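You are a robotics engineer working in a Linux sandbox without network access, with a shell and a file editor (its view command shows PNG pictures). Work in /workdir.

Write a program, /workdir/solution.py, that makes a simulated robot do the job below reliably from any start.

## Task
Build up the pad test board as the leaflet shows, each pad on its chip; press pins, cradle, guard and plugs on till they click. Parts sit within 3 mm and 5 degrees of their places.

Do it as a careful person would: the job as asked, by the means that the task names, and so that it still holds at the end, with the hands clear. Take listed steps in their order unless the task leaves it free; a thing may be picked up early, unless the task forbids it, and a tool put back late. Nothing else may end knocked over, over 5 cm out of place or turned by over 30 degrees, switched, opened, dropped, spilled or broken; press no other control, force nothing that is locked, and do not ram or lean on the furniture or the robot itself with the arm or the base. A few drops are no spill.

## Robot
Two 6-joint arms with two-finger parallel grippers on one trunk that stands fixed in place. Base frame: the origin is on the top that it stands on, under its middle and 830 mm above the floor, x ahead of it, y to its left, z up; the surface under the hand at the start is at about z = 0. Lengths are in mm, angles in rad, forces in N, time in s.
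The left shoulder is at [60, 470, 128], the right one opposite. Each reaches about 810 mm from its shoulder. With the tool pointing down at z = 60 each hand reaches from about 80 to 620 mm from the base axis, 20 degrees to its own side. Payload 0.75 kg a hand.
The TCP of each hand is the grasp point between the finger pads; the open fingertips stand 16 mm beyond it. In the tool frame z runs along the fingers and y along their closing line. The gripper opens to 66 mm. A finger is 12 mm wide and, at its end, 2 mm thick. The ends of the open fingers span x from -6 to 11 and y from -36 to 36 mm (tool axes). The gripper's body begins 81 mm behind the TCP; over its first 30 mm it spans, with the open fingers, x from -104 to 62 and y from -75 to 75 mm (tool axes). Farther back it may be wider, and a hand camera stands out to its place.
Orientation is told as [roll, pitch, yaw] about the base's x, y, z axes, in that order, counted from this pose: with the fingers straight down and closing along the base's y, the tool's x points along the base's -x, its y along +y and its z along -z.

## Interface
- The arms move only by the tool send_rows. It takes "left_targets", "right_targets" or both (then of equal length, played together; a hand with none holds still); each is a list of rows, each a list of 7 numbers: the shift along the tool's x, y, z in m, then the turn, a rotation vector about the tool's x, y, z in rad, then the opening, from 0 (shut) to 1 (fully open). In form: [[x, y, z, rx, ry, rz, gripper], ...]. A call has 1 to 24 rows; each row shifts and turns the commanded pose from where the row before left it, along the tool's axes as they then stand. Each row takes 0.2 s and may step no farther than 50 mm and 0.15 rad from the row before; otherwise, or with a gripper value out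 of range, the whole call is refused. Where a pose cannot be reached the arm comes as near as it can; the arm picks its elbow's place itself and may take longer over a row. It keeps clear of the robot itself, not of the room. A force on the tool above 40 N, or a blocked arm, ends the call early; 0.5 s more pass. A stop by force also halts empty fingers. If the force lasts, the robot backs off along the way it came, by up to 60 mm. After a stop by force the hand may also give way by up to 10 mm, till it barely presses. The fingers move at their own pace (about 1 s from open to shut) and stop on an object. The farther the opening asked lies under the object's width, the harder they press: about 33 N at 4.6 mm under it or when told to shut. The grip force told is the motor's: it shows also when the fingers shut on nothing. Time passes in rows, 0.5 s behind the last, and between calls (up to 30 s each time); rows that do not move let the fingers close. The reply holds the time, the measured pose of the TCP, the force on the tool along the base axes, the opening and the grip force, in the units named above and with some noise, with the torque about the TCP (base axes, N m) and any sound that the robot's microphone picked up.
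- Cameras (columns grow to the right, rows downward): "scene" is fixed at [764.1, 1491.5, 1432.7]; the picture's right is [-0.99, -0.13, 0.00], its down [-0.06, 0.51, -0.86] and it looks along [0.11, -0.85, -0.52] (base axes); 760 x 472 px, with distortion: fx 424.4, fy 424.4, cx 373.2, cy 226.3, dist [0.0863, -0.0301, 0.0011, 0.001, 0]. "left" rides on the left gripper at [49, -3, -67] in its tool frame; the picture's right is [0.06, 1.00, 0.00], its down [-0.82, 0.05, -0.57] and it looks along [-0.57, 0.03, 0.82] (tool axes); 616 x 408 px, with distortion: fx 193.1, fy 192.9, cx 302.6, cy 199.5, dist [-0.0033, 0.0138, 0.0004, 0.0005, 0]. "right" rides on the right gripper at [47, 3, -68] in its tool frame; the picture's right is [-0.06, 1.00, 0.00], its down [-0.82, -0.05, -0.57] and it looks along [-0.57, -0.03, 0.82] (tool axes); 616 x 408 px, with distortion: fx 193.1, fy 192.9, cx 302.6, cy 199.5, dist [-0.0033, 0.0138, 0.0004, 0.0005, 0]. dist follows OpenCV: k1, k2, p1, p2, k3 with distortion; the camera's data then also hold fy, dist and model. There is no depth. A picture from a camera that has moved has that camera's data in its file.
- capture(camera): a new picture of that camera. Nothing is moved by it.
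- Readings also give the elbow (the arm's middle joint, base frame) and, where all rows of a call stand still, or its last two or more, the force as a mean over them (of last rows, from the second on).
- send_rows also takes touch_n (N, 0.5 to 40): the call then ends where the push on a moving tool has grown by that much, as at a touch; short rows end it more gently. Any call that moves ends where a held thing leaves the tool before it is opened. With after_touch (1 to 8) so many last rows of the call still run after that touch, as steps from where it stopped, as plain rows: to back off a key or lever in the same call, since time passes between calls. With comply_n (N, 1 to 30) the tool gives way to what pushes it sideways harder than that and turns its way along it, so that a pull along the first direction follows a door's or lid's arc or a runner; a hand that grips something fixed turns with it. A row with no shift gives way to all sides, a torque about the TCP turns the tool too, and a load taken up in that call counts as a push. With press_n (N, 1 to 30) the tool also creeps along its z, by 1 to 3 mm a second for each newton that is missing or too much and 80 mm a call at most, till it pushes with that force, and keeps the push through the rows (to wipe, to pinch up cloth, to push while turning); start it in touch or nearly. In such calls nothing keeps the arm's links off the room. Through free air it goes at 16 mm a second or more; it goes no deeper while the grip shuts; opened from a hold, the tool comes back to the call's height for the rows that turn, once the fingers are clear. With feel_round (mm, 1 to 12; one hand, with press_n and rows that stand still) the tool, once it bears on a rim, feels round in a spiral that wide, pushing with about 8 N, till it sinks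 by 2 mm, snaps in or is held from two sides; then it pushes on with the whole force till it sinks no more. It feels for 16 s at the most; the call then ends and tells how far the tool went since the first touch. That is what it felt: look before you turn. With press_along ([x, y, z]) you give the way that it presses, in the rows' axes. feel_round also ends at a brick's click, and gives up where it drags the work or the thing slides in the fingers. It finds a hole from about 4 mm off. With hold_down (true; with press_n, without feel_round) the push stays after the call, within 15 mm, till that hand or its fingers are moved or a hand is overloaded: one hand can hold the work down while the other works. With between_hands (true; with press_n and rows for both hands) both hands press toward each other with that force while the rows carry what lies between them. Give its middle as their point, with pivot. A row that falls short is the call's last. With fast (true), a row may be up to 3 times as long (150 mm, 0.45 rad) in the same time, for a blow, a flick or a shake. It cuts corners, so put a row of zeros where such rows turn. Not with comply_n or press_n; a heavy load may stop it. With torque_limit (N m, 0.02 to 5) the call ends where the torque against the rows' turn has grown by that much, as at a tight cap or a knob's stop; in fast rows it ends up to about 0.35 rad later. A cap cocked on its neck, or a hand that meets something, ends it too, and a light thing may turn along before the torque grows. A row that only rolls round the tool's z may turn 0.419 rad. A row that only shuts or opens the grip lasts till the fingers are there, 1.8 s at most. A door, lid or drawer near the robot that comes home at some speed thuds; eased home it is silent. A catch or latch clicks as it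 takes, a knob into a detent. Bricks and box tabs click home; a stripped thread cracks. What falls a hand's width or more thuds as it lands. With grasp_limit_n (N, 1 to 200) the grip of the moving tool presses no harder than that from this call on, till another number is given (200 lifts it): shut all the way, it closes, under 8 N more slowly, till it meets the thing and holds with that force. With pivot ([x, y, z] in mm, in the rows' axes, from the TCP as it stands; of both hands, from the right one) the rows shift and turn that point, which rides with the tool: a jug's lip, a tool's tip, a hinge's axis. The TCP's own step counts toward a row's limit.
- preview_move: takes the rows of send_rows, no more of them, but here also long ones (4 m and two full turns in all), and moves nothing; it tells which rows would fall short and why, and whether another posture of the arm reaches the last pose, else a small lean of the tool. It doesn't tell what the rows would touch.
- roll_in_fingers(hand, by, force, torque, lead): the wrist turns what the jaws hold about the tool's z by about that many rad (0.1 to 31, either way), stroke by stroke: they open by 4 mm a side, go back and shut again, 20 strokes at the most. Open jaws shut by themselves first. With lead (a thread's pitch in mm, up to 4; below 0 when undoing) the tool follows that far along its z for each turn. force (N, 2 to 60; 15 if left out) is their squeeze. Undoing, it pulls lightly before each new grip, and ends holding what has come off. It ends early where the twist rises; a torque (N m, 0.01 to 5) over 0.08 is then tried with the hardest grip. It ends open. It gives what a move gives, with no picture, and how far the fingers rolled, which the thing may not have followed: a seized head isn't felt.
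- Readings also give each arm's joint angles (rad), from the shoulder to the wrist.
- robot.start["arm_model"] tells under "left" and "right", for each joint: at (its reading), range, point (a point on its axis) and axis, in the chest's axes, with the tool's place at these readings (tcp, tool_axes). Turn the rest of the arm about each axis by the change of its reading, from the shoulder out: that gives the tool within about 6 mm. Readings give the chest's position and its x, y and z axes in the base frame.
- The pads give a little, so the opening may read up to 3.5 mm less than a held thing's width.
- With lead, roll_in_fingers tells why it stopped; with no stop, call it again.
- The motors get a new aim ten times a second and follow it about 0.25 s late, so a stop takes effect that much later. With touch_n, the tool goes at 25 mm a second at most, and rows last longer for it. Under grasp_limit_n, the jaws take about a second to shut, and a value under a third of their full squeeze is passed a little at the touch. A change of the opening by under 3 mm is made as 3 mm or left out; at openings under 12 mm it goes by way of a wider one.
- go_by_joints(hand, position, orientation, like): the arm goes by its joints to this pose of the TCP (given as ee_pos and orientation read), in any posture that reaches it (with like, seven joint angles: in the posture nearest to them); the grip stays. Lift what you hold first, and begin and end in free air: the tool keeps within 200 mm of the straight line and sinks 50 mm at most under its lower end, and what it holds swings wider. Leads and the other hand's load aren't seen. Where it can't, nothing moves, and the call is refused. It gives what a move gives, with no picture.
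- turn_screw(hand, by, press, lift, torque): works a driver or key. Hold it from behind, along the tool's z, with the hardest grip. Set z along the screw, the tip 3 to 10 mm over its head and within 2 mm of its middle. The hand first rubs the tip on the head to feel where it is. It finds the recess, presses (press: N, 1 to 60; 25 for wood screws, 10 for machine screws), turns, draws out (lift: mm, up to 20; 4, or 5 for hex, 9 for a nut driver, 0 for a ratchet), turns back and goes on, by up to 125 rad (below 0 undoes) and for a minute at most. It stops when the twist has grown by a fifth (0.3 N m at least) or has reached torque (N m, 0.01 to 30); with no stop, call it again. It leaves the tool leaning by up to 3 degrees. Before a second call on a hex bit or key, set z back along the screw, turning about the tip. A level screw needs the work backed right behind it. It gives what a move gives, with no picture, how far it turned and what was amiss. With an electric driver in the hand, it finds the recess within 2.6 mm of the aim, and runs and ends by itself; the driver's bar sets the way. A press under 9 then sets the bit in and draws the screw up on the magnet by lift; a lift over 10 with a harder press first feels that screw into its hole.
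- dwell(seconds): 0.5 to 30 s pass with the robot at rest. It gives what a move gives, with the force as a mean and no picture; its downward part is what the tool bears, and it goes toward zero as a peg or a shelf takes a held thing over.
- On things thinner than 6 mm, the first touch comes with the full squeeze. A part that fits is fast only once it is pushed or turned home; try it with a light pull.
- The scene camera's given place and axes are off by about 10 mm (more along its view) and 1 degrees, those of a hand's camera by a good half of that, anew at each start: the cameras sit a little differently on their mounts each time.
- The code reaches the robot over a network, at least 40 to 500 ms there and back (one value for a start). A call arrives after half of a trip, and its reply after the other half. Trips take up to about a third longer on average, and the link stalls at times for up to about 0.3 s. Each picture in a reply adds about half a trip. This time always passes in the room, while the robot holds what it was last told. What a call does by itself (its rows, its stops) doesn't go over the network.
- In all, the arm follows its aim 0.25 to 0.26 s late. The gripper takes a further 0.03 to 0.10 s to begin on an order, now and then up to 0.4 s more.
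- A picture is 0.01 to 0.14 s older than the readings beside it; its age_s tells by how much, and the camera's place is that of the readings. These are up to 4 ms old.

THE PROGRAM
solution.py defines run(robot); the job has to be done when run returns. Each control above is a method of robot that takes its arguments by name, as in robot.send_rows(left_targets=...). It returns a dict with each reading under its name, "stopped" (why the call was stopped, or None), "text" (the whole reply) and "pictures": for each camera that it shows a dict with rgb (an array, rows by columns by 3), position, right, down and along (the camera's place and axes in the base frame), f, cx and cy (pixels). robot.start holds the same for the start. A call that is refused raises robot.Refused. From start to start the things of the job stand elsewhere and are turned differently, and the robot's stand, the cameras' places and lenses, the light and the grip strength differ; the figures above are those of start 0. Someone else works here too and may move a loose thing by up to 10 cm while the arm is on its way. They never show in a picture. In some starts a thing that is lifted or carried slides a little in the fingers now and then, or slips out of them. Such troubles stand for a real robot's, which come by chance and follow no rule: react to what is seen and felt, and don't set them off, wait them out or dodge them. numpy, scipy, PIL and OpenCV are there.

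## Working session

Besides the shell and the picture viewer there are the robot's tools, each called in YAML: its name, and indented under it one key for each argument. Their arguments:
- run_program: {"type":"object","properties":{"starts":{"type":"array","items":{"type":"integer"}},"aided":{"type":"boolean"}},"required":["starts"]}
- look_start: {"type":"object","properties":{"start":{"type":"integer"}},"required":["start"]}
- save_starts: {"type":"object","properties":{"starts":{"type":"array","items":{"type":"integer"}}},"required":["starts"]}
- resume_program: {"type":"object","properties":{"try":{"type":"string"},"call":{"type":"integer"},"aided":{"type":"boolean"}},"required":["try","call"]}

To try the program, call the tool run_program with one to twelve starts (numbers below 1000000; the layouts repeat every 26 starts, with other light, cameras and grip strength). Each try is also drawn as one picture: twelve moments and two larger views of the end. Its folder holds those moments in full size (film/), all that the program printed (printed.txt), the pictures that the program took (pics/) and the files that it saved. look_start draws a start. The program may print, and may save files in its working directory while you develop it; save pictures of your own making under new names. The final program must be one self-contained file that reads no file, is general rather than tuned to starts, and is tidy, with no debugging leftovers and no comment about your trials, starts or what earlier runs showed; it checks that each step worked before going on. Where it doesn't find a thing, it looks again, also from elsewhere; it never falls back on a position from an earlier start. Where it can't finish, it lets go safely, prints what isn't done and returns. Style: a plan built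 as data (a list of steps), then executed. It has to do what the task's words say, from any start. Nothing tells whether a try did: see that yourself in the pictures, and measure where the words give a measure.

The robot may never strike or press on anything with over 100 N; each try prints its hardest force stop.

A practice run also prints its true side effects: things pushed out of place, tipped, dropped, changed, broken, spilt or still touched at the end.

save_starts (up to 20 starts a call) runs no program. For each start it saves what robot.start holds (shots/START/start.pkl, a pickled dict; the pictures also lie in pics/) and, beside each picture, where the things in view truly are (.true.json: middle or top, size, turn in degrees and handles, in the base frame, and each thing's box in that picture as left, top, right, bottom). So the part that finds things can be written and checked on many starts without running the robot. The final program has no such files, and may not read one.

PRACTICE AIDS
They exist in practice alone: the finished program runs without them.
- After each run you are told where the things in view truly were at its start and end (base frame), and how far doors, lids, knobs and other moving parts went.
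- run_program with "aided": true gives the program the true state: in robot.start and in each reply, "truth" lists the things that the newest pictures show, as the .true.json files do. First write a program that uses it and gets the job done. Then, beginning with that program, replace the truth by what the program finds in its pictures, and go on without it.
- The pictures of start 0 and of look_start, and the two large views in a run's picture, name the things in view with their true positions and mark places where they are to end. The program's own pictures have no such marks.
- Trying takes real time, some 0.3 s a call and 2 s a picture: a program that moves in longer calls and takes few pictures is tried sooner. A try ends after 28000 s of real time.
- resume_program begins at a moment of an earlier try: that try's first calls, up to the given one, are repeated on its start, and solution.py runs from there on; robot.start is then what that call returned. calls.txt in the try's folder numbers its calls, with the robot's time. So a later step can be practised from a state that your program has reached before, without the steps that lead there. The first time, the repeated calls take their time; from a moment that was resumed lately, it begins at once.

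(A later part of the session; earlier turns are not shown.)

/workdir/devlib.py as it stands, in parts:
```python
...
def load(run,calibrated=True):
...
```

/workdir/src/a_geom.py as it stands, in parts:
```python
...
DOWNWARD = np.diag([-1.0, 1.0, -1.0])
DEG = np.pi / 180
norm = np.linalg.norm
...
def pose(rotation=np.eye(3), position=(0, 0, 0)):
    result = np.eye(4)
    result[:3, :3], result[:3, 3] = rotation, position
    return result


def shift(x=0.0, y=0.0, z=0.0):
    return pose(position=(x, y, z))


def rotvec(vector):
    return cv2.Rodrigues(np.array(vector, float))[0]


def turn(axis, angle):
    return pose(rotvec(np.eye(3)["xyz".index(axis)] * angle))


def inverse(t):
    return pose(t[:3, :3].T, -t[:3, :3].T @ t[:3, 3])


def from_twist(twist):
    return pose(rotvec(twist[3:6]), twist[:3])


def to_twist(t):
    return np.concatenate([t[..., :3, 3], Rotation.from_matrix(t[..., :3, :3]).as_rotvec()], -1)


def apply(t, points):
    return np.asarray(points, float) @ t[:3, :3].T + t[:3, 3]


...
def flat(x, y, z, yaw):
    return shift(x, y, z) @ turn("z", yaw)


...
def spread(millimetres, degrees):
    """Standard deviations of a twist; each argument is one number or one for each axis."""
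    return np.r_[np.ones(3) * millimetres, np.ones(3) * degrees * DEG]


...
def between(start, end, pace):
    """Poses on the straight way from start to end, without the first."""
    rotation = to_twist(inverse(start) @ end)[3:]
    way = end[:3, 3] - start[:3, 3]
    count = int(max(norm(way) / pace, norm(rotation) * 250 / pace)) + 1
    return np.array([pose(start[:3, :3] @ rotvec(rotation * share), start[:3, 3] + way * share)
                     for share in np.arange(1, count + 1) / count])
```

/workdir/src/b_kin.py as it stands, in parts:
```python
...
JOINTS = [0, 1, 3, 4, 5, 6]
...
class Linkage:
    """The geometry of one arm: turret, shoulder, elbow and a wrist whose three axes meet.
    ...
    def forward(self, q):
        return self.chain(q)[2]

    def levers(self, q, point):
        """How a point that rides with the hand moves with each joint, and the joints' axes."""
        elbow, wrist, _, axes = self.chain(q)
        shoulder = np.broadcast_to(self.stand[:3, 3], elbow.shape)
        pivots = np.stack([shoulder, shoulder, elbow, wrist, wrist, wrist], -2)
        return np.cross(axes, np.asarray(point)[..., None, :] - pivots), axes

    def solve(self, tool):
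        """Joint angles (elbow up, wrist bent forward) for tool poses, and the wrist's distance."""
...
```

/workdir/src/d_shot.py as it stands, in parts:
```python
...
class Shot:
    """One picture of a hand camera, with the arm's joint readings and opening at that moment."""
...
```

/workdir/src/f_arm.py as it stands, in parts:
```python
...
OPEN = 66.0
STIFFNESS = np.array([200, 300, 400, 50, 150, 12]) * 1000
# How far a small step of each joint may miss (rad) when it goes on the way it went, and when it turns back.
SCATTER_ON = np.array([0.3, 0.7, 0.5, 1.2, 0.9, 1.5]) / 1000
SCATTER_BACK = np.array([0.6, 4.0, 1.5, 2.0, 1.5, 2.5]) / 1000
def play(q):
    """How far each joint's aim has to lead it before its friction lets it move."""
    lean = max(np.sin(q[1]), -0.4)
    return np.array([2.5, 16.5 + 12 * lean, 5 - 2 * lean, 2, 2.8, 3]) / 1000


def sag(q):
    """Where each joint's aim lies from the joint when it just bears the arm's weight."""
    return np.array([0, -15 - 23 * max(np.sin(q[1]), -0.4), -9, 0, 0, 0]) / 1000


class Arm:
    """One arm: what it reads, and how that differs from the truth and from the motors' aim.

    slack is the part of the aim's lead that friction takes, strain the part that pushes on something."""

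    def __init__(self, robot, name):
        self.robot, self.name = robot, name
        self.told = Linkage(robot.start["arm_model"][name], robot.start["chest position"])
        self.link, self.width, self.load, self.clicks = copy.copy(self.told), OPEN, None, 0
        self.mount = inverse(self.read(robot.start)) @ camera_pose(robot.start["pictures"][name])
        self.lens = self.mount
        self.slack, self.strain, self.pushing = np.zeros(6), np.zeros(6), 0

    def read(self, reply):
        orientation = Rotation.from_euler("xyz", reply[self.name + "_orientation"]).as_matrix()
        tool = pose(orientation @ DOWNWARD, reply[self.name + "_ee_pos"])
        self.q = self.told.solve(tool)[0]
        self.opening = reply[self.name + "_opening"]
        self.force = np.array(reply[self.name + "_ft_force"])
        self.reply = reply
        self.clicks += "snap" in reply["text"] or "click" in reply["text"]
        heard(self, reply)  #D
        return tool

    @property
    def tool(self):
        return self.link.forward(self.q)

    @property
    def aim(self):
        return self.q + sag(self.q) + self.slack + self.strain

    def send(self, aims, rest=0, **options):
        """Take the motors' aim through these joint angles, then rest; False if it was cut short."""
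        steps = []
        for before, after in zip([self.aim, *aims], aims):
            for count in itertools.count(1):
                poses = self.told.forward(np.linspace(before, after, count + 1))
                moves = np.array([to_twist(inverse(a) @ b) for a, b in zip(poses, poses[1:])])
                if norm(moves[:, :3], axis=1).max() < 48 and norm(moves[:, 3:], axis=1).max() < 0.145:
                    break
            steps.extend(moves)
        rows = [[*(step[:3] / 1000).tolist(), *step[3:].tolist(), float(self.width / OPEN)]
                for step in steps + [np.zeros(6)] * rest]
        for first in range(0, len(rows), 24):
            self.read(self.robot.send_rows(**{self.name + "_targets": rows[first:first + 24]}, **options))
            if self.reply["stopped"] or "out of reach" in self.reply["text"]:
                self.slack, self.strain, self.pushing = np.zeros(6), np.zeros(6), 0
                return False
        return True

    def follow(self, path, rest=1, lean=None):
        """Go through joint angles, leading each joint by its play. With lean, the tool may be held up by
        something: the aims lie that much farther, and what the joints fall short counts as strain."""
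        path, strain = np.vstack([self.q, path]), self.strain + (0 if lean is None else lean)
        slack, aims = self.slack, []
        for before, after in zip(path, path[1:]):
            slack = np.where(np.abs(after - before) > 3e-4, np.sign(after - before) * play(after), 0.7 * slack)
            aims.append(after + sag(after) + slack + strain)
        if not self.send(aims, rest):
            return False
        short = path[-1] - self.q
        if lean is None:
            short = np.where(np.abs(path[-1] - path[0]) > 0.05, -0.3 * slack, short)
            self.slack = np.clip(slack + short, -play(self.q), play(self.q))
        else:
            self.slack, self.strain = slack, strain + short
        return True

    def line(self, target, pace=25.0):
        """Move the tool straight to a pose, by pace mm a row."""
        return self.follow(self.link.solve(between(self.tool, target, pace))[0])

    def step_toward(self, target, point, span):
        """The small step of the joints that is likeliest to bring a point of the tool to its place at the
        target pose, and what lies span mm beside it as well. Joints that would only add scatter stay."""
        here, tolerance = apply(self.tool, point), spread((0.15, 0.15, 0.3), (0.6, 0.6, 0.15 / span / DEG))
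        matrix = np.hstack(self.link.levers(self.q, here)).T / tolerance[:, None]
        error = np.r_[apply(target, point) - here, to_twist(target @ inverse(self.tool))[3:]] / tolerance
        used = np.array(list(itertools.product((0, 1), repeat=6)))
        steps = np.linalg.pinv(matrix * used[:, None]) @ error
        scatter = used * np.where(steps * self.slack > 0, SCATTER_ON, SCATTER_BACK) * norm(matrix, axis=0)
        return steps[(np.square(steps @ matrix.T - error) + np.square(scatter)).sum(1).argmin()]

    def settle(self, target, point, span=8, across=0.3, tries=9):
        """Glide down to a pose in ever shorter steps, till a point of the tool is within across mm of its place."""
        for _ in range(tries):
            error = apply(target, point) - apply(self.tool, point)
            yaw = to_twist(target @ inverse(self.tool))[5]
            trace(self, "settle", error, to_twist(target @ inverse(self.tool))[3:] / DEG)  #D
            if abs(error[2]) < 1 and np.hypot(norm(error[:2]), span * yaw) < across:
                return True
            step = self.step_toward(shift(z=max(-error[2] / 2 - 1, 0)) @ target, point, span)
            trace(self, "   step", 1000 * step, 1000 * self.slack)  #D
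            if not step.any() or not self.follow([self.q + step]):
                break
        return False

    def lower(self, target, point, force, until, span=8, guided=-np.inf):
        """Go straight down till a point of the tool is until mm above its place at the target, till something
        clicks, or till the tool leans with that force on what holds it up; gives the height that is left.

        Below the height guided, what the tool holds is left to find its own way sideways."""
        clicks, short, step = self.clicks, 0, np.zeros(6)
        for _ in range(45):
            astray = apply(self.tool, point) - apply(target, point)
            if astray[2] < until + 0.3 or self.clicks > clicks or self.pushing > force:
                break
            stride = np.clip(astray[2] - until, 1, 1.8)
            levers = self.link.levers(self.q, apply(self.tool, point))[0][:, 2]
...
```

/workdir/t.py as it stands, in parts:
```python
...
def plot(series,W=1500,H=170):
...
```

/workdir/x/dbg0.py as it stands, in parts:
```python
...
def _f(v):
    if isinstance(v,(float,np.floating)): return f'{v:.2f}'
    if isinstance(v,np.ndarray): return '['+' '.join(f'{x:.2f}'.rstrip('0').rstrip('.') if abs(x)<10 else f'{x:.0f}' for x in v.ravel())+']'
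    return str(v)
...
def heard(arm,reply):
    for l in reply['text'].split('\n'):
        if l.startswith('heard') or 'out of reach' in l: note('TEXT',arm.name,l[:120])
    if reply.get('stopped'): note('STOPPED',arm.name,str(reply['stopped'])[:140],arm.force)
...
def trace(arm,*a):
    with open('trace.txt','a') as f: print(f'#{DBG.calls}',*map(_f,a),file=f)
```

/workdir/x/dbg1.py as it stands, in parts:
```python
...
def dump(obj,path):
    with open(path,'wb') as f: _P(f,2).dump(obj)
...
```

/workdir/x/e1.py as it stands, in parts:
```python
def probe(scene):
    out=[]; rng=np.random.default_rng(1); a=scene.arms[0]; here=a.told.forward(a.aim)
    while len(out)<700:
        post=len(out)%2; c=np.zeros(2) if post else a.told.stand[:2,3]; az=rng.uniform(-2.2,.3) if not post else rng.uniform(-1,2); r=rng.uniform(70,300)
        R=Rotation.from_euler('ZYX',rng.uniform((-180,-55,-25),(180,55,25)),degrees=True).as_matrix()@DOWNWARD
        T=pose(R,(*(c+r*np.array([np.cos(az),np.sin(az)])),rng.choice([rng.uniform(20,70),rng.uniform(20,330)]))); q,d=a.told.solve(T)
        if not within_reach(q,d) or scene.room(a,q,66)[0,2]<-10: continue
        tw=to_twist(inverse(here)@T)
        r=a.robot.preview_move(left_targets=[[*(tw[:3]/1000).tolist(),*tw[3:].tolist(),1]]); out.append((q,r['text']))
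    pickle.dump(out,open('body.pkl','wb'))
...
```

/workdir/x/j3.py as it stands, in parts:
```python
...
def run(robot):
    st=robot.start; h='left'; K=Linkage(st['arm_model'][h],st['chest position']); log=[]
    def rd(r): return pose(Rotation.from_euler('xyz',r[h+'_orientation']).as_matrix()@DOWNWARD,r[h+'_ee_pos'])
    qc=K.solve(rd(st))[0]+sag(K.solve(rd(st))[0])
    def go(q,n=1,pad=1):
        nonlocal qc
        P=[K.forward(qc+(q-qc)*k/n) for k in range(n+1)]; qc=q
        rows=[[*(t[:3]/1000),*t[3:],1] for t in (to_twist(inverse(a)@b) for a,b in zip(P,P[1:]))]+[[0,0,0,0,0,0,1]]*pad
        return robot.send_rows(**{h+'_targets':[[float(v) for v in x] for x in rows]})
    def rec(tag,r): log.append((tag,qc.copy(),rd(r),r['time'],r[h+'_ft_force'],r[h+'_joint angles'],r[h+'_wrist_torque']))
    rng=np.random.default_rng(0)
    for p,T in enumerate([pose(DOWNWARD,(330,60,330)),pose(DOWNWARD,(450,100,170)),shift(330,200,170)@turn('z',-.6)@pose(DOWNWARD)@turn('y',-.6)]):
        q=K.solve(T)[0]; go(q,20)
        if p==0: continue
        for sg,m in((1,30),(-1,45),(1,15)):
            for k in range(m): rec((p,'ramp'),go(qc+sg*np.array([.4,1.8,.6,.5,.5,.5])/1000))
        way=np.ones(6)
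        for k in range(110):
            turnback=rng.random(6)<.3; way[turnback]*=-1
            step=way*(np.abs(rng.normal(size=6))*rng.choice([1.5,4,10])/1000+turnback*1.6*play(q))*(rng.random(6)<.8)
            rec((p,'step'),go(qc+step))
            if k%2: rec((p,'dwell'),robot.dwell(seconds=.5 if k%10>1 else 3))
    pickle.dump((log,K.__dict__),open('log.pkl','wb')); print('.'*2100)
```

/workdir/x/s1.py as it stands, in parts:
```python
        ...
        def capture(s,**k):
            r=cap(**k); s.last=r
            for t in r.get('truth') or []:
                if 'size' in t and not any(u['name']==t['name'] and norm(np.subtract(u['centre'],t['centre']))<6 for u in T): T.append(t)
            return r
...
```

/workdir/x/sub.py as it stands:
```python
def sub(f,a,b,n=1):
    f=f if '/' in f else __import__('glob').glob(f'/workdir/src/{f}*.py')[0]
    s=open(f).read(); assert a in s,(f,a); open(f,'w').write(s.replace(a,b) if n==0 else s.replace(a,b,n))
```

```bash
cd /workdir; cat > t2.py <<'E'
from devlib import *
from devlib import _f
log,kd=pickle.load(open('runs/033_start0/log.pkl','rb')); K=Linkage.__new__(Linkage); K.__dict__=kd
for tag in dict.fromkeys(l[0] for l in log):
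    L=[l for l in log if l[0]==tag]; P=np.array([l[2][:3,3] for l in L]); J=np.array([l[5] for l in L])[:,JOINTS]*1e3
    print(f'{tag:8}',_f(np.diff([l[3] for l in L]).mean()),np.diff(P[2:],axis=0).mean(0),np.diff(P[2:],axis=0).std(0)/1.41,np.diff(J[2:],axis=0).std(0)/1.41, np.std([l[4] for l in L],0))
    if tag[0]!='a': print('   dz',_f(np.diff(P[:,2])),'\n   dy',_f(np.diff(P[:,1])))
E
python t2.py
```

```text
a1e-05   0.96 [ 0.08  0.   -0.07] [0.06 0.   0.03] [0.45 0.45 0.59 0.   0.45 0.  ] [1.12 0.95 1.07]
a3e-05   0.97 [ 0.04  0.   -0.08] [0.04 0.   0.04] [0.   0.22 0.   0.   0.   0.  ] [0.63 0.59 0.52]
a6e-05   0.97 [0.03 0.09 0.1 ] [0.25 0.24 2.35] [0.45 1.98 6.22 0.   2.89 0.22] [8.87 8.32 4.5 ]
plain    0.96 [-0.09  0.4  -0.67] [0.28 0.31 0.53] [0.67 4.02 8.31 0.56 4.31 0.58] [4.42 4.08 2.66]
   dz [-0.9 -0.5 0.3 0.1 -1.7 -0.3 0.3 -2.2 -0.2 -0.9 -1.1 -1.1 0.2 -1.6 -0.5 0 -0.7 -1 0.2 -1.6 -0.9] 
   dy [0.3 0.5 0 0.1 0.7 0.8 0 0.7 0 1.5 0.2 0.1 0.1 0.9 0 0 0.9 0.9 0.5 0.1 0.1]
touch    0.96 [-0.13  0.45 -0.76] [0.23 0.32 0.42] [0.58 2.2  4.07 0.   2.33 0.58] [2.84 2.8  1.64]
   dz [-0.8 -1.1 -0.6 -0.4 -0.4 -1.6 -0.3 -1.1 -0.7 0.2 -0.3 -1.4 -1.1 -1.2 -0.9 -0.9 0.1 -1.4 -0.7 0.2 -1.9] 
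   dy [0 0.7 0.1 0.2 0.2 0.6 0.7 0.6 1.5 0.1 0 0.6 0.7 0 0.8 0.1 0.1 1.4 0.8 0.1 -0.1]
comply   0.96 [-0.12  0.42 -0.73] [0.25 0.17 0.42] [0.58 1.18 2.6  0.   1.37 0.58] [0.88 0.73 0.59]
   dz [0.1 -1.4 0.1 -1.6 -0.5 -1.7 -0.2 0.1 -1.7 -0.2 -1.1 -0.1 -1.2 -0.2 -1.2 -0.8 -0.8 -1.1 -0.7 0.1 -1] 
   dy [0.2 0.8 0.2 0.1 0.4 0.6 0.4 0.2 1.1 0.3 0.5 0.3 0.4 0.5 0.2 0.5 0.5 0.8 0.4 0.1 0.4]
torque   0.97 [-0.17  0.36 -0.79] [0.26 0.25 0.72] [0.53 1.18 3.   0.   2.12 0.53] [1.93 1.65 0.96]
   dz [-0.9 -0.9 0 -1.9 -0.6 0.2 -1.9 -0.2 -0.7 -1.4 -0.1 0.2 0.1 -3.6 0.1 -1.1 -1.2 -1.1 0 -2.1 0.2] 
   dy [0.3 1 -0.1 0.4 0.5 0.2 0.9 0 0.2 1.2 0.5 0.2 0.1 0.7 0.1 0.2 0.6 0.1 0 0.9 0.2]
plain4   1.56 [-0.02  0.43 -0.7 ] [0.39 0.25 0.65] [0.58 0.65 2.53 0.   1.47 0.62] [2.34 2.2  1.21]
   dz [0 -0.1 0.2 0.1 -1.7 -1.1 0.2 0.2 -1.8 -1.4 -0.7 0.2 -0.8 -0.7 -1.5 -0.3 0.1 -3.2 0.1 0.1 -1.3] 
   dy [1 0.3 0.8 0 0.9 0.3 0.1 0.1 0.5 0.6 0.3 0.2 0.6 0.3 0.9 0.5 0 1.2 0 0 0.8]
plain+tiny 0.96 [-0.1   0.47 -0.83] [0.23 0.29 0.54] [0.62 0.72 2.15 0.   1.72 0.58] [1.18 1.03 0.59]
   dz [0.1 0.1 -1.2 -1.3 -1 0.1 -1.7 -0.2 -2.5 -0.6 -0.2 -1.8 0.1 -0.5 -1.5 -1 0.1 -1.7 0.1 -0.9 0] 
   dy [0.1 0.1 0.7 0.6 0.5 0.2 0.7 0 0.9 0.1 0 1.2 0.1 0.1 1.3 0 0.5 0.6 0.2 1 0.2]
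joints   0.76 [-0.13 -0.37 -0.87] [0.27 0.19 0.47] [0.63 1.14 0.55 0.   1.11 0.64] [2.19 1.8  0.91]
   dz [-0.8 -0.3 -1.2 -1.7 -0.2 -0.2 -1.3 -0.8 -0.5 -1.1 -0.2 -2.7 -0.2 -0.7 -0.3 -1.6 -0.3 -0.5 -1.2 -1.1 -0.9 -0.3 -0.7 -2.1 -0.1] 
   dy [0.2 0 -0.2 0 -0.2 -0.5 -0.4 0 -0.6 -0.4 -0.2 -0.4 -0.3 -0.3 -0.3 -0.3 -1 -0.2 0 -0.6 -0.8 -0.4 -0.3 -0.1 -0.9]
```

```bash
cd /workdir; cat > t2.py <<'E'
exec(open('t.py').read().split('ims=[]')[0])
ims=[]
for p in(1,2):
    L=[l for l in log if l[0]==(p,'ramp')]+[l for l in log if l[0] in((p,'step'),(p,'dwell'))][:50]
    A=np.array([l[1] for l in L]); Q=np.array([K.solve(l[2])[0] for l in L])
    T=np.array([np.hstack(K.levers(q,l[2][:3,3]))@np.r_[np.array(l[4])/1000,l[6]] for l,q in zip(L,Q)])
    D=(A-Q)
    k=[np.polyfit(D[:,j],T[:,j],1)[0] for j in range(6)]; print(np.array(k),[round(np.corrcoef(D[:,j],T[:,j])[0,1],2) for j in range(6)])
    ims.append(plot([[(D[:,j]-D[:,j].mean())*k[j],T[:,j]] for j in range(6)],900))
cv2.imwrite('v/a.png',np.hstack(ims))
E
python t2.py
```

```text
[-58.7  -18.42  13.26 -16.02 -70.25  -3.59] [np.float64(-0.44), np.float64(-0.13), np.float64(0.05), np.float64(-0.21), np.float64(-0.19), np.float64(-0.4)]
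[ -49.57  -94.66 -294.17  -11.01  -24.91   -1.04] [np.float64(-0.28), np.float64(-0.85), np.float64(-0.64), np.float64(-0.43), np.float64(-0.1), np.float64(-0.16)]
```

View /workdir/v/a.png

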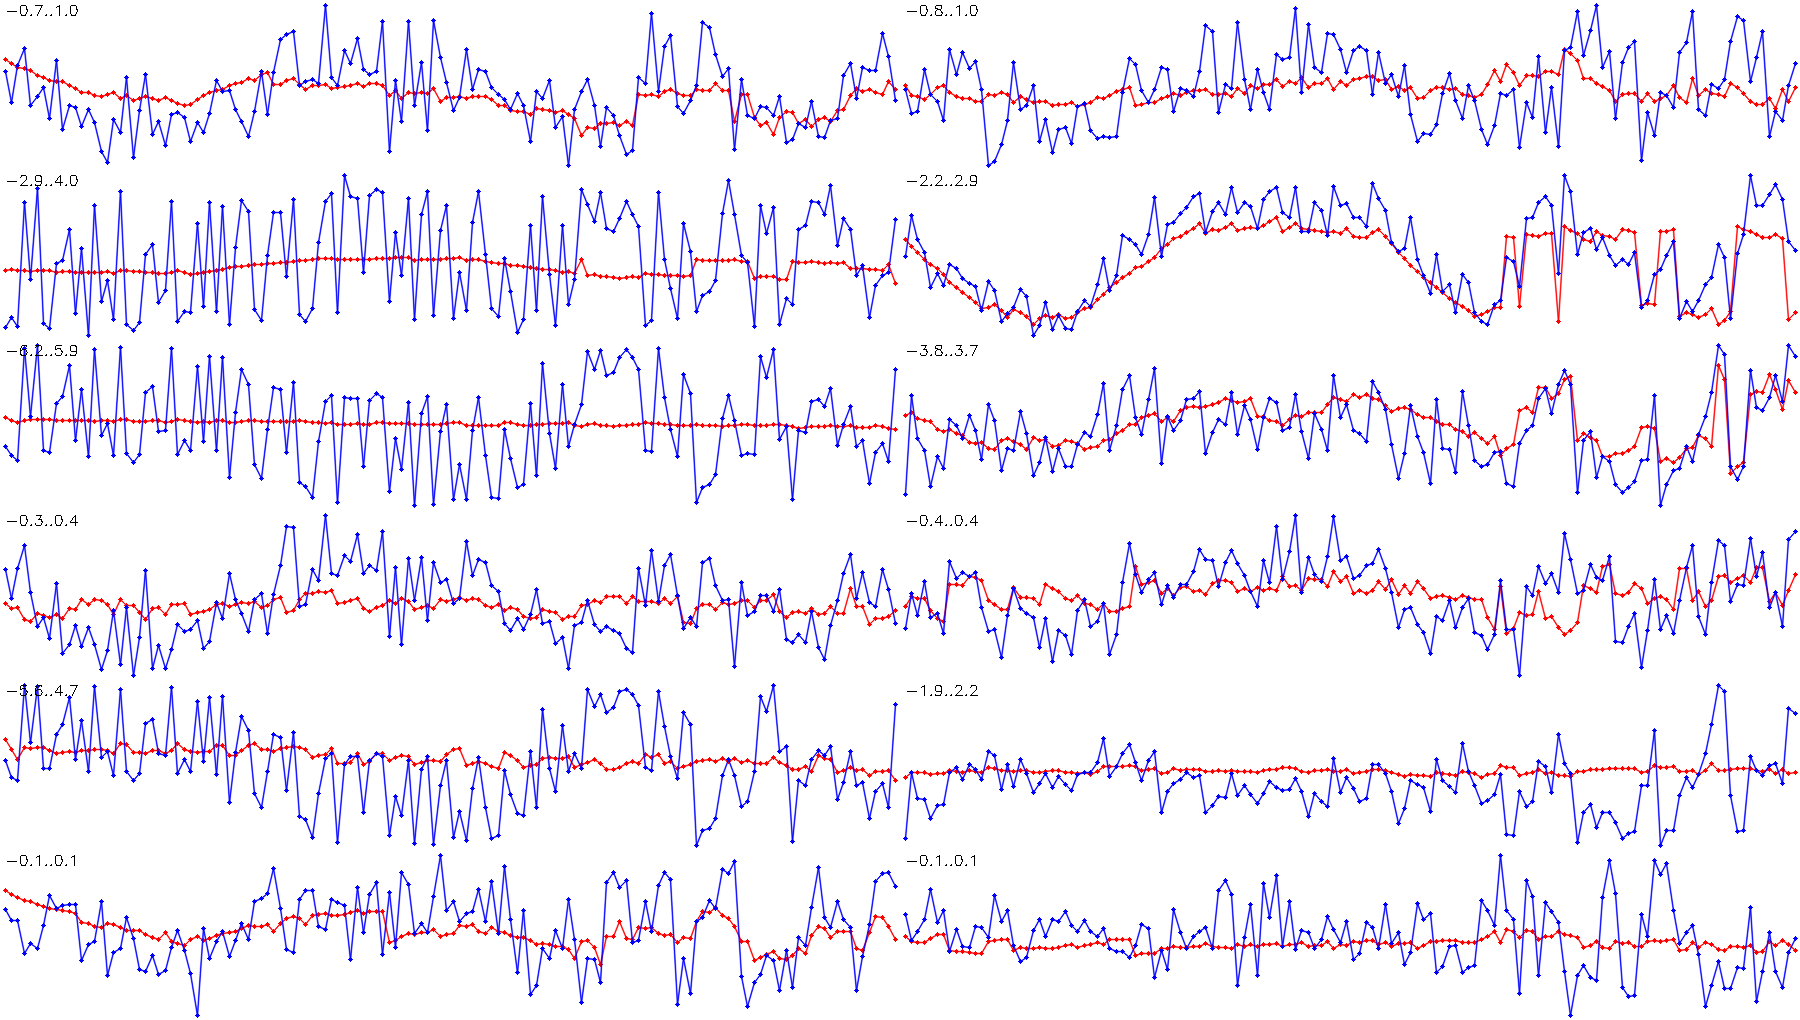

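```bash
cd /workdir; python - <<'E'
s=open('x/j3.py').read()
s=s[:s.index("    rng=np.random")].replace("t[3:],1]","t[3:],0]").replace("[0,0,0,0,0,0,1]","[0,0,0,0,0,0,0]")+'''
    def now(): return K.solve(rd(robot.dwell(seconds=.5)))[0]
    def wait(tag):
        for k in range(4): rec(tag,robot.dwell(seconds=20))
    go(K.solve(pose(DOWNWARD,(380,400,200)))[0],14,4)
    for p,(xy,R) in enumerate([((380,420),DOWNWARD),((560,330),DOWNWARD),((560,330),rotvec((0,-.75,0))@DOWNWARD),((430,420),rotvec((.75,0,0))@DOWNWARD),((380,420),rotvec((-.6,0,0))@DOWNWARD)]):
        T=pose(R,np.r_[xy,0]-R@(3.5,0,16.4))
        go(K.solve(shift(z=130)@T)[0],22,2); q=K.solve(shift(z=60)@T)[0]; go(q+sag(q),10,2); wait((p,'free'))
        for k in range(60):
            q0=now(); here=K.forward(q0); r=go(qc+K.solve(shift(z=-3)@here)[0]-q0,1,2)
            if r['left_ft_force'][2]>11 and here[2,3]-rd(r)[2,3]<.5: break
        wait((p,'touch'))
        for n in range(3):
            q0=now(); lv=K.levers(q0,apply(K.forward(q0),(3.5,0,16.4)))[0][:,2]
            r=go(qc-lv*6/np.array([100,150,300,30,60,12])/1000,6,2)
            if r['stopped']: print(p,n,'stopped'); qc=now(); break
            wait((p,'push',n))
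        q=K.solve(shift(z=130)@T)[0]; go(q,12,2)
    pickle.dump((log,K.__dict__),open('log.pkl','wb')); print('.'*2100)
'''
open('x/j5.py','w').write(s)
E
cat src/a_geom.py src/b_kin.py src/f_arm.py x/j5.py | grep -v '#D$' > solution.py
```

```text
(no output)
```

run_program:
  starts: [0]
  aided: true

```text
start 0: the program ran to its end; ended at 2051 s after 395 calls; force stops 5, the hardest at 42 N; side effects: none; picture: runs/034_start0/film.png
truly, at the start (base frame, mm): pad test board middle [446.0, -15.0, 22.0], turned 18.0 degrees; gap pad middle [619.0, -188.0, 19.0], turned 135.0 degrees; gap pad middle [573.0, -142.0, 18.0], turned 135.0 degrees; gap pad middle [665.0, -233.0, 20.0], turned 135.0 degrees; heat sink middle [564.0, -242.0, 23.0], turned 135.0 degrees; cooling fan middle [269.0, 30.0, 18.0], turned 14.0 degrees; cooling fan middle [45.0, 150.0, 18.0], turned 79.0 degrees; push pin middle [702.0, -262.0, 14.0], turned -96.0 degrees; push pin middle [488.0, -246.0, 14.0], turned -108.0 degrees; push pin middle [427.0, -240.0, 14.0], turned -119.0 degrees; fan cradle middle [276.0, 121.0, 20.0], turned 139.0 degrees; fan guard middle [165.0, 245.0, 16.0], turned 159.0 degrees; sensor plug middle [346.0, 126.0, 14.0], turned -121.0 degrees; test board leaflet middle [199.0, -270.0, 133.0], turned 146.0 degrees; fan board middle [190.0, 122.0, 13.0], turned 139.0 degrees; heat sink board middle [573.0, -233.0, 13.0], turned 135.0 degrees
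truly, at the end (base frame, mm): pad test board middle [446.0, -15.0, 22.0], turned 18.0 degrees; gap pad middle [619.0, -188.0, 19.0], turned 135.0 degrees; gap pad middle [573.0, -142.0, 18.0], turned 135.0 degrees; gap pad middle [665.0, -233.0, 20.0], turned 135.0 degrees; heat sink middle [564.0, -242.0, 23.0], turned 135.0 degrees; cooling fan middle [269.0, 30.0, 18.0], turned 14.0 degrees; push pin middle [702.0, -262.0, 14.0], turned -96.0 degrees; push pin middle [488.0, -246.0, 14.0], turned -108.0 degrees; push pin middle [427.0, -240.0, 14.0], turned -119.0 degrees; fan cradle middle [276.0, 121.0, 20.0], turned 139.0 degrees; fan guard middle [165.0, 245.0, 16.0], turned 159.0 degrees; sensor plug middle [346.0, 126.0, 14.0], turned -121.0 degrees; test board leaflet middle [199.0, -270.0, 133.0], turned 146.0 degrees; heat sink board middle [573.0, -233.0, 13.0], turned 135.0 degrees; fan board middle [190.0, 122.0, 13.0], turned 139.0 degrees
truly, parts that move: seventh island drawer slides from 0 (shut) to 360 (open) mm: 0 at the start, 0 to 0 on the way, 0 at the end
0 2 stopped
1 2 stopped
2 2 stopped
3 2 stopped
4 2 stopped
...............................................................................................................................................................................................................................................................................................................................................................................................................................................................................................................................................................................................................................................................................................................................................................................................................................................................................................................................................................................................................................................................................................................................................................................................................................................................................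.....................................................................................................................................................................................................................................................................................................................................................................................................................................................................................................................................................................................................................................................................................................................................................................................................................................................................................................
```

```bash
cd /workdir; head -c 200 runs/034_start0/printed.txt | tr -d .; cat > t2.py <<'E'
from devlib import *
from devlib import _f
log,kd=pickle.load(open('runs/034_start0/log.pkl','rb')); K=Linkage.__new__(Linkage); K.__dict__=kd
for tag in dict.fromkeys(l[0] for l in log):
    l=[l for l in log if l[0]==tag][-1]; q=K.solve(l[2])[0]; lead=(l[1]-q)*1e3
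    tau=-np.hstack(K.levers(q,l[2][:3,3]))@np.r_[np.array(l[4])/1000,l[6]]
    if tag[1]=='free': lead0,tau0=lead,tau; print('q',_f(q),'lead',_f(lead),'F',l[4],l[6])
    else: print(tag,_f(l[2][:3,3]),'F',l[4],l[6],'lead',_f(lead-lead0),'tau',_f(tau-tau0),'K',_f(1e3*(tau-tau0)/(lead-lead0)))
E
python t2.py
```

```text
0 2 stopped
1 2 stopped
2 2 stopped
3 2 stopped
4 2 stopped
q [0.16 0.03 2.07 -0.01 1.04 0.17] lead [-7.57 -15 -10 11 2.76 -13] F [-0.3, 0.3, 0.0] [-0.03, 0.04, 0.01]
(0, 'touch') [385 420 16] F [-4.4, -0.1, 15.6] [0.0, 0.21, 0.04] lead [4.24 21 6.96 -3.65 -14 4.48] tau [-0.3 4.49 1.75 -0.16 -0.92 -0.03] K [-72 214 251 44 64 -6.56]
(0, 'push', 0) [385 420 16] F [-4.8, -0.1, 26.2] [0.01, 0.31, -0.05] lead [4.48 36 8.15 -4.02 -8.78 7.05] tau [-0.41 7.83 3.9 -0.1 -1.04 0.06] K [-92 218 478 26 119 8.64]
(0, 'push', 1) [385 420 16] F [-3.9, -0.7, 33.9] [0.04, 0.32, -0.01] lead [5.2 50 11 -4.83 -5.65 8.4] tau [-0.52 10 6.03 -0.17 -0.81 0.02] K [-101 210 557 35 144 2.54]
q [0.27 0.63 1.1 -0 1.39 0.27] lead [-0.76 -12 7.74 3.08 -4.27 -3.21] F [-0.9, 0.0, -0.1] [0.02, -0.04, 0.01]
(1, 'touch') [569 328 16] F [-6.8, 1.1, 11.7] [0.0, 0.21, -0.01] lead [-1.86 17 13 0.21 -15 0.22] tau [-0.3 5.27 1.33 -0.17 -1.32 0.02] K [161 301 101 -807 88 77]
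(1, 'push', 0) [569 328 16] F [-5.9, 1.5, 20.2] [0.03, 0.28, -0.06] lead [-2.86 39 18 2.5 -14 0.31] tau [-0.02 9.77 3.95 -0.01 -1.17 0.07] K [6.94 253 215 -5.89 86 221]
(1, 'push', 1) [569 328 16] F [-6.0, 2.5, 29.4] [0.08, 0.34, -0.04] lead [-3.4 61 22 4.1 -10 1.15] tau [0.49 15 6.44 0.2 -1.22 0.05] K [-146 239 295 48 122 44]
q [0.37 0.26 1.92 -0.89 0.33 1.15] lead [1.11 4.47 -2.96 18 0.52 -19] F [-0.3, -1.0, 0.4] [0.03, -0.06, 0.01]
(2, 'touch') [560 328 18] F [-8.8, 2.5, 14.1] [0.04, 0.09, -0.01] lead [0.22 28 6.58 13 -0.38 -5.85] tau [0.52 5.94 1.19 0.14 -0.95 0.02] K [2339 213 180 11 2520 -3.44]
(2, 'push', 0) [560 328 18] F [-13.4, 3.6, 21.7] [0.07, 0.07, 0.02] lead [0.95 48 18 -9.35 -3.99 22] tau [0.44 9.36 2.09 0.24 -1.35 0.02] K [466 196 115 -25 339 0.98]
(2, 'push', 1) [560 328 18] F [-13.7, 3.7, 29.3] [0.05, 0.03, -0.01] lead [-1.31 68 27 -13 -16 24] tau [0.42 13 4.59 0.51 -1.8 0.03] K [-318 197 171 -39 114 1.17]
q [0.49 0.37 1.74 -0.66 1.43 0.73] lead [0.27 0.79 -3.32 2.15 3.64 -3.4] F [-0.7, 1.0, 0.8] [0.01, 0.0, -0.03]
(3, 'touch') [438 405 12] F [-7.0, -1.9, 14.5] [0.11, 0.19, 0.06] lead [-5.84 18 12 0.87 -23 11] tau [-1.41 4.21 0.51 -0.02 -2.06 0.06] K [242 235 43 -23 91 6.13]
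(3, 'push', 0) [438 405 11] F [-4.5, -0.8, 22.6] [0.23, 0.24, 0.03] lead [-6.19 37 7.14 23 -22 8.53] tau [-0.87 7.25 2.35 1.24 -2.7 0.12] K [140 196 330 54 122 15]
(3, 'push', 1) [438 405 11] F [-5.3, -0.6, 32.3] [0.37, 0.34, 0.01] lead [-4.03 49 16 36 -37 12] tau [-0.86 11 3.52 2.08 -3.9 0.21] K [214 217 224 57 106 18]
q [-0.22 0.09 2.1 0.66 1.16 -0.56] lead [2.06 1.7 -4.81 -9.62 0.81 5.1] F [-0.7, -0.2, 1.0] [0.02, 0.0, 0.0]
(4, 'touch') [389 430 17] F [-4.3, 3.2, 14.1] [-0.01, 0.21, -0.09] lead [5.56 6.46 8.34 -8.61 -12 6.83] tau [0.89 3.53 1.02 -0.14 -1.29 -0.05] K [159 546 123 17 111 -6.97]
(4, 'push', 0) [390 430 17] F [-2.2, 1.3, 16.8] [-0.1, 0.15, -0.02] lead [0.66 19 15 -14 -17 -3.33] tau [0.41 4.6 2.19 -0.88 -1.34 -0.07] K [623 236 148 64 77 22]
(4, 'push', 1) [390 430 17] F [-3.4, 0.1, 30.8] [-0.14, 0.3, -0.06] lead [-0.46 35 13 -33 -16 3.97] tau [-0.07 8.66 4.06 -1.88 -2.73 -0.13] K [153 247 304 58 170 -31]
```

```bash
cd /workdir
python - <<'E'
s=open('/workdir/src/f_arm.py').read()
a=s.index('class Arm:')
s=s[:a].replace('[200, 300, 400, 50, 150, 12]','[160, 220, 250, 55, 115, 15]')+'''class Arm:
    """One arm: what it reads, what its motors aim at, and how both differ from the truth."""

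    def __init__(self, robot, name):
        self.robot, self.name = robot, name
        self.told = Linkage(robot.start["arm_model"][name], robot.start["chest position"])
        self.link, self.width, self.load, self.clicks = copy.copy(self.told), OPEN, None, 0
        self.mount = inverse(self.read(robot.start)) @ camera_pose(robot.start["pictures"][name])
        self.lens, self.aim = self.mount, self.q + sag(self.q)

    def read(self, reply):
        orientation = Rotation.from_euler("xyz", reply[self.name + "_orientation"]).as_matrix()
        tool = pose(orientation @ DOWNWARD, reply[self.name + "_ee_pos"])
        self.q = self.told.solve(tool)[0]
        self.opening = reply[self.name + "_opening"]
        self.force = np.array(reply[self.name + "_ft_force"])
        self.reply = reply
        self.clicks += "snap" in reply["text"] or "click" in reply["text"]
        heard(self, reply)  #D
        return tool

    @property
    def tool(self):
        return self.link.forward(self.q)

    @property
    def lead(self):
        """How far each joint's aim lies ahead of it, against friction or against what the tool touches."""
        return self.aim - self.q - sag(self.q)

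    def send(self, aims, rest=1, **options):
        """Take the motors' aim through these joint angles, then rest; False if it was cut short."""
        steps = []
        for aim in aims:
            for count in itertools.count(1):
                poses = self.told.forward(np.linspace(self.aim, aim, count + 1))
                moves = np.array([to_twist(inverse(a) @ b) for a, b in zip(poses, poses[1:])])
                if norm(moves[:, :3], axis=1).max() < 48 and norm(moves[:, 3:], axis=1).max() < 0.145:
                    break
            steps.extend(moves)
            self.aim = aim
        rows = [[*(step[:3] / 1000).tolist(), *step[3:].tolist(), float(self.width / OPEN)]
                for step in steps + [np.zeros(6)] * rest]
        for first in range(0, len(rows), 24):
            self.read(self.robot.send_rows(**{self.name + "_targets": rows[first:first + 24]}, **options))
            if self.reply["stopped"] or "out of reach" in self.reply["text"]:
                self.aim = self.q + (0 if self.reply["stopped"] else sag(self.q))
                return False
        return True

    def follow(self, path, rest=1, **options):
        """Go through joint angles, leading each joint by its play."""
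        path, lead, aims = np.vstack([self.q, path]), self.lead, []
        for before, after in zip(path, path[1:]):
            lead = np.where(np.abs(after - before) > 3e-4, np.sign(after - before) * play(after), 0.6 * lead)
            aims.append(after + sag(after) + lead)
        if not self.send(aims, rest, **options):
            return False
        if np.abs(path[-1] - path[0]).max() > 0.1:
            self.aim = self.q + sag(self.q) + 0.7 * lead
        return True

    def line(self, target, pace=25.0):
        """Move the tool straight to a pose, by pace mm a row."""
        return self.follow(self.link.solve(between(self.tool, target, pace))[0])

    def creep(self, target, point, span, leeway=0):
        """One small step that is likeliest to bring a point of the tool, and what lies span mm beside it, to its
        place at the target pose, give or take leeway mm. Joints that would only add scatter stay."""
        here = apply(self.tool, point)
        tolerance = spread(np.array((0.15, 0.15, 0.3)) + leeway, (TILT, TILT, 0.15 / span / DEG))
        matrix = np.hstack(self.link.levers(self.q, here)).T / tolerance[:, None]
        error = np.r_[apply(target, point) - here, to_twist(target @ inverse(self.tool))[3:]] / tolerance
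        used = np.array(list(itertools.product((0, 1), repeat=6)))
        steps = np.linalg.pinv(matrix * used[:, None]) @ error
        scatter = used * np.where(steps * self.lead > 0, SCATTER_ON, SCATTER_BACK) * norm(matrix, axis=0)
        step = steps[(np.square(steps @ matrix.T - error) + np.square(scatter)).sum(1).argmin()]
        self.aim = self.aim - LEARN * (self.lead - np.clip(self.lead, -play(self.q), play(self.q)))
        return step.any() and self.follow([self.q + GAIN * step], **MODE)

    def settle(self, target, point, span=8, across=0.3, tries=9):
        """Glide down to a pose in ever shorter steps, till a point of the tool is within across mm of its place."""
        for _ in range(tries):
            error = apply(target, point) - apply(self.tool, point)
            yaw = to_twist(target @ inverse(self.tool))[5]
            trace(self, "settle", error, to_twist(target @ inverse(self.tool))[3:] / DEG, 1000 * self.lead, self.force)  #D
            if abs(error[2]) < 0.8 and np.hypot(norm(error[:2]), span * yaw) < across:
                return True
            height = max(-error[2] / 2 - 1, 0)
            if self.force[2] > 16 or not self.creep(shift(z=height) @ target, point, span, 0.2 * height):
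                break
        return False

    def grip(self, width, **options):
        self.width = np.clip(width, 0, OPEN)
        return self.send([], **options)

    def look(self):
        self.read(self.robot.dwell(seconds=0.5))
        picture = self.robot.capture(camera=self.name)["pictures"][self.name]
        return Shot(picture, self, self.told.solve(camera_pose(picture) @ inverse(self.mount))[0])
'''
open('/workdir/src/f_arm.py','w').write(s)
E
cat > x/j6.py <<'E'

import pickle
TILT,LEARN,GAIN,MODE=.6,.5,1,{}
def camera_pose(picture):
    u, _, v = np.linalg.svd(np.array([picture["right"], picture["down"], picture["along"]]).T)
    return pose(u @ v, picture["position"])
def run(robot):
    global TILT,LEARN,GAIN,MODE
    a=Arm(robot,'left'); K=a.link; log=[]; rng=np.random.default_rng(0); point=np.array([0,0,30.])
    V=[(.6,.7,.9,{}),(.6,.7,.9,{'comply_n':30}),(.6,1,1,{'comply_n':30}),(.3,.7,.9,{'comply_n':30})]
    for i in range(16):
        while True:
            T=flat(rng.uniform(300,560),rng.uniform(30,330),rng.uniform(130,140),rng.uniform(-2,1))@pose(DOWNWARD)@turn('y',rng.choice([0,0,.7,-.7]))
            q1,dist=K.solve(T)
            if 350<dist<590 and .3<q1[4]<2 and abs(q1[5])<2.6 and abs(q1[3])<1.3 and T[0,3]-200*T[0,2]<560: break
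        a.follow(np.linspace(a.q,K.solve(shift(z=30)@T)[0],16)[1:])
        for v,(TILT,LEARN,GAIN,MODE) in enumerate(V):
            a.line(shift(*rng.normal(size=2)*1.5,16)@T@from_twist(rng.normal(size=6)*.015),6); R=[]
            def rec(): R.append(np.r_[apply(a.tool,point)-apply(T,point),to_twist(a.tool@inverse(T))[3:]/DEG,a.force])
            for k in range(8):
                rec(); height=max(R[-1][2]/2-1,0); a.creep(shift(z=height)@T,point,8,.2*height)
            for k in range(4):
                rec(); a.creep(shift(z=R[-1][2]-1.5)@T,point,8)
            rec(); log.append((i,v,q1,np.array(R)))
    pickle.dump(log,open('log.pkl','wb')); print('.'*2100)
E
cat src/a_geom.py src/b_kin.py src/f_arm.py x/j6.py | grep -v '#D$' > solution.py
```

```text
(no output)
```

run_program:
  starts: [0]
  aided: true

```text
start 0: the program ran to its end; ended at 882 s after 824 calls; force stops 0; side effects: none; picture: runs/035_start0/film.png
truly, at the start (base frame, mm): pad test board middle [446.0, -15.0, 22.0], turned 18.0 degrees; gap pad middle [619.0, -188.0, 19.0], turned 135.0 degrees; gap pad middle [573.0, -142.0, 18.0], turned 135.0 degrees; gap pad middle [665.0, -233.0, 20.0], turned 135.0 degrees; heat sink middle [564.0, -242.0, 23.0], turned 135.0 degrees; cooling fan middle [269.0, 30.0, 18.0], turned 14.0 degrees; cooling fan middle [45.0, 150.0, 18.0], turned 79.0 degrees; push pin middle [702.0, -262.0, 14.0], turned -96.0 degrees; push pin middle [488.0, -246.0, 14.0], turned -108.0 degrees; push pin middle [427.0, -240.0, 14.0], turned -119.0 degrees; fan cradle middle [276.0, 121.0, 20.0], turned 139.0 degrees; fan guard middle [165.0, 245.0, 16.0], turned 159.0 degrees; sensor plug middle [346.0, 126.0, 14.0], turned -121.0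 degrees; test board leaflet middle [199.0, -270.0, 133.0], turned 146.0 degrees; fan board middle [190.0, 122.0, 13.0], turned 139.0 degrees; heat sink board middle [573.0, -233.0, 13.0], turned 135.0 degrees
truly, at the end (base frame, mm): pad test board middle [446.0, -15.0, 22.0], turned 18.0 degrees; gap pad middle [619.0, -188.0, 19.0], turned 135.0 degrees; gap pad middle [573.0, -142.0, 18.0], turned 135.0 degrees; gap pad middle [665.0, -233.0, 20.0], turned 135.0 degrees; heat sink middle [564.0, -242.0, 23.0], turned 135.0 degrees; cooling fan middle [269.0, 30.0, 18.0], turned 14.0 degrees; cooling fan middle [45.0, 150.0, 18.0], turned 79.0 degrees; push pin middle [702.0, -262.0, 14.0], turned -96.0 degrees; push pin middle [488.0, -246.0, 14.0], turned -108.0 degrees; push pin middle [427.0, -240.0, 14.0], turned -119.0 degrees; fan cradle middle [276.0, 121.0, 20.0], turned 139.0 degrees; fan guard middle [165.0, 245.0, 16.0], turned 159.0 degrees; sensor plug middle [346.0, 126.0, 14.0], turned -121.0 degrees; test board leaflet middle [199.0, -270.0, 133.0], turned 146.0 degrees; fan board middle [190.0, 122.0, 13.0], turned 139.0 degrees; heat sink board middle [573.0, -233.0, 13.0], turned 135.0 degrees
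truly, parts that move: seventh island drawer slides from 0 (shut) to 360 (open) mm: 0 at the start, 0 to 0 on the way, 0 at the end
....................................................................................................................................................................................................................................................................................................................................................................................................................................................................................................................................................................................................................................................................................................................................................................................................................................................................................................................................................................................................................................................................................................................................................................................................................................................................................................................................................................................................................................................................................................................................................................................................................................................................................................................................................................................................................................................................................................................................................................................................................................................................................................................................................................................
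```

```bash
cd /workdir; cat > t2.py <<'E'
from devlib import *
from devlib import _f
log=pickle.load(open(glob.glob(f'runs/{sys.argv[1]}_start*/log.pkl')[0],'rb'))
for v in sorted({l[1] for l in log}):
    R=np.array([l[3] for l in log if l[1]==v]); lat=norm(R[...,:2],axis=2)
    print(v,'lat rms',_f(np.sqrt((lat**2).mean(0))),'\n  med',_f(np.median(lat,0)),'\n  z',_f(R[...,2].mean(0)),_f(R[...,2].std(0)),'\n  tilt',_f(np.sqrt((R[...,3:5]**2).sum(2).mean(0))),'Fz',R[:,4:,8].mean(),R[:,4:,8].max())
E
python t2.py 035
```

```text
0 lat rms [2.36 1.27 1.02 0.6 1.12 1.03 0.95 0.66 0.79 0.79 0.65 0.73 0.77] 
  med [2.01 1.22 0.95 0.45 0.8 0.71 0.79 0.62 0.56 0.57 0.56 0.55 0.7] 
  z [17 8.64 2.89 -0.17 -0.98 -0.88 -0.56 -0.59 -0.2 -2.44 -4.34 -6.59 -8.96] [2.18 3.04 2.67 2.2 1.12 1.15 1.04 1.72 0.67 2.32 3.02 3.85 4.72] 
  tilt [1.41 0.39 0.27 0.45 0.69 0.66 0.67 0.75 0.71 0.96 1.06 1.15 1.33] Fz 0.15416666666666667 6.0
1 lat rms [3.14 1.13 0.78 0.52 0.57 0.52 0.48 0.4 0.69 0.84 0.93 0.85 0.69] 
  med [2.9 0.97 0.66 0.45 0.34 0.33 0.32 0.33 0.45 0.67 0.64 0.65 0.56] 
  z [13 7.5 3.19 0.95 -0.04 -0.29 -0.21 -0.07 -0.03 -1.48 -3.12 -5.56 -7.83] [2.01 1.74 1.48 1.15 0.89 0.69 0.57 0.54 0.56 1.12 1.5 1.49 2.69] 
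  tilt [1.23 0.53 0.51 0.58 0.66 0.7 0.77 0.78 0.73 0.89 0.97 1.08 1.22] Fz 0.4513888888888889 5.9
2 lat rms [2.27 1.44 0.81 0.76 0.86 0.79 0.9 0.77 0.71 0.91 0.76 0.55 0.69] 
  med [1.8 1.23 0.61 0.55 0.75 0.47 0.52 0.55 0.49 0.83 0.57 0.52 0.44] 
  z [14 8.18 3.17 0.66 -0.86 -0.45 -0.13 -0.16 -0.06 -1.6 -3.23 -5.64 -7.92] [1.49 1.7 0.89 1.53 0.83 1.24 1.13 0.71 0.91 1.46 1.94 2.39 2.95] 
  tilt [1.34 0.56 0.53 0.8 0.95 0.97 1.05 1.01 1.06 1.01 1.17 1.43 1.37] Fz 0.5381944444444444 5.5
3 lat rms [2.87 1.54 0.97 0.63 0.6 0.68 0.53 0.53 0.63 0.93 0.67 0.75 0.78] 
  med [2.56 1.23 0.81 0.53 0.47 0.51 0.47 0.3 0.41 0.65 0.52 0.53 0.6] 
  z [14 8.34 3.95 1.18 0.54 -0.2 -0.48 -0.12 -0.3 -2.26 -4.33 -5.75 -7.07] [1.77 2.69 1.87 1.53 1.28 0.92 0.77 0.92 0.71 1.63 2.01 2.47 3.12] 
  tilt [1.07 0.44 0.38 0.35 0.44 0.49 0.6 0.61 0.58 0.6 0.75 0.83 0.71] Fz 1.1472222222222221 5.5
```

```bash
cd /workdir; python - <<'E'
exec(open('x/sub.py').read())
sub('f_arm','''        self.aim = self.aim - LEARN * (self.lead - np.clip(self.lead, -play(self.q), play(self.q)))
        return step.any() and self.follow([self.q + GAIN * step], **MODE)
''','''        q0, l0 = self.q, self.lead  #D
        if not (step.any() and self.follow([self.q + GAIN * step], comply_n=30)):
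            return False
        JL.append((q0, l0, GAIN * step, self.q, self.lead))  #D
        self.aim = self.aim + LEARN * (np.abs(step) > 3e-4) * (np.sign(step) * play(self.q) - self.lead)
        return True
''')
s=open('x/j6.py').read()
s=s.replace("V=[(.6,.7,.9,{}),(.6,.7,.9,{'comply_n':30}),(.6,1,1,{'comply_n':30}),(.3,.7,.9,{'comply_n':30})]","V=[(.6,.4,.9,{}),(.6,.7,.9,{}),(.6,1,.9,{})]").replace("pickle.dump(log,","pickle.dump(JL,open('jl.pkl','wb')); pickle.dump(log,").replace("import pickle","import pickle; JL=[]\ndef heard(*a): pass\ndef trace(*a): pass").replace('range(16)','range(20)').replace('default_rng(0)','default_rng(1)')
open('x/j6.py','w').write(s)
E
cat src/a_geom.py src/b_kin.py src/f_arm.py x/j6.py > solution.py
```

```text
(no output)
```

run_program:
  starts: [0]
  aided: true

```text
start 0: the program ran to its end; ended at 855 s after 786 calls; force stops 0; side effects: none; picture: runs/036_start0/film.png
truly, at the start (base frame, mm): pad test board middle [446.0, -15.0, 22.0], turned 18.0 degrees; gap pad middle [619.0, -188.0, 19.0], turned 135.0 degrees; gap pad middle [573.0, -142.0, 18.0], turned 135.0 degrees; gap pad middle [665.0, -233.0, 20.0], turned 135.0 degrees; heat sink middle [564.0, -242.0, 23.0], turned 135.0 degrees; cooling fan middle [269.0, 30.0, 18.0], turned 14.0 degrees; cooling fan middle [45.0, 150.0, 18.0], turned 79.0 degrees; push pin middle [702.0, -262.0, 14.0], turned -96.0 degrees; push pin middle [488.0, -246.0, 14.0], turned -108.0 degrees; push pin middle [427.0, -240.0, 14.0], turned -119.0 degrees; fan cradle middle [276.0, 121.0, 20.0], turned 139.0 degrees; fan guard middle [165.0, 245.0, 16.0], turned 159.0 degrees; sensor plug middle [346.0, 126.0, 14.0], turned -121.0 degrees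; test board leaflet middle [199.0, -270.0, 133.0], turned 146.0 degrees; fan board middle [190.0, 122.0, 13.0], turned 139.0 degrees; heat sink board middle [573.0, -233.0, 13.0], turned 135.0 degrees
truly, at the end (base frame, mm): pad test board middle [446.0, -15.0, 22.0], turned 18.0 degrees; gap pad middle [619.0, -188.0, 19.0], turned 135.0 degrees; gap pad middle [573.0, -142.0, 18.0], turned 135.0 degrees; gap pad middle [665.0, -233.0, 20.0], turned 135.0 degrees; heat sink middle [564.0, -242.0, 23.0], turned 135.0 degrees; cooling fan middle [269.0, 30.0, 18.0], turned 14.0 degrees; cooling fan middle [45.0, 150.0, 18.0], turned 79.0 degrees; push pin middle [702.0, -262.0, 14.0], turned -96.0 degrees; push pin middle [488.0, -246.0, 14.0], turned -108.0 degrees; push pin middle [427.0, -240.0, 14.0], turned -119.0 degrees; fan cradle middle [276.0, 121.0, 20.0], turned 139.0 degrees; fan guard middle [165.0, 245.0, 16.0], turned 159.0 degrees; sensor plug middle [346.0, 126.0, 14.0], turned -121.0 degrees; test board leaflet middle [199.0, -270.0, 133.0], turned 146.0 degrees; seventh island drawer middle [635.0, 27.0, -171.0], slid to 0.0 (shut 0.0, open 360.0); heat sink board middle [573.0, -233.0, 13.0], turned 135.0 degrees
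truly, parts that move: seventh island drawer slides from 0 (shut) to 360 (open) mm: 0 at the start, 0 to 0 on the way, 0 at the end
....................................................................................................................................................................................................................................................................................................................................................................................................................................................................................................................................................................................................................................................................................................................................................................................................................................................................................................................................................................................................................................................................................................................................................................................................................................................................................................................................................................................................................................................................................................................................................................................................................................................................................................................................................................................................................................................................................................................................................................................................................................................................................................................................................................................
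```

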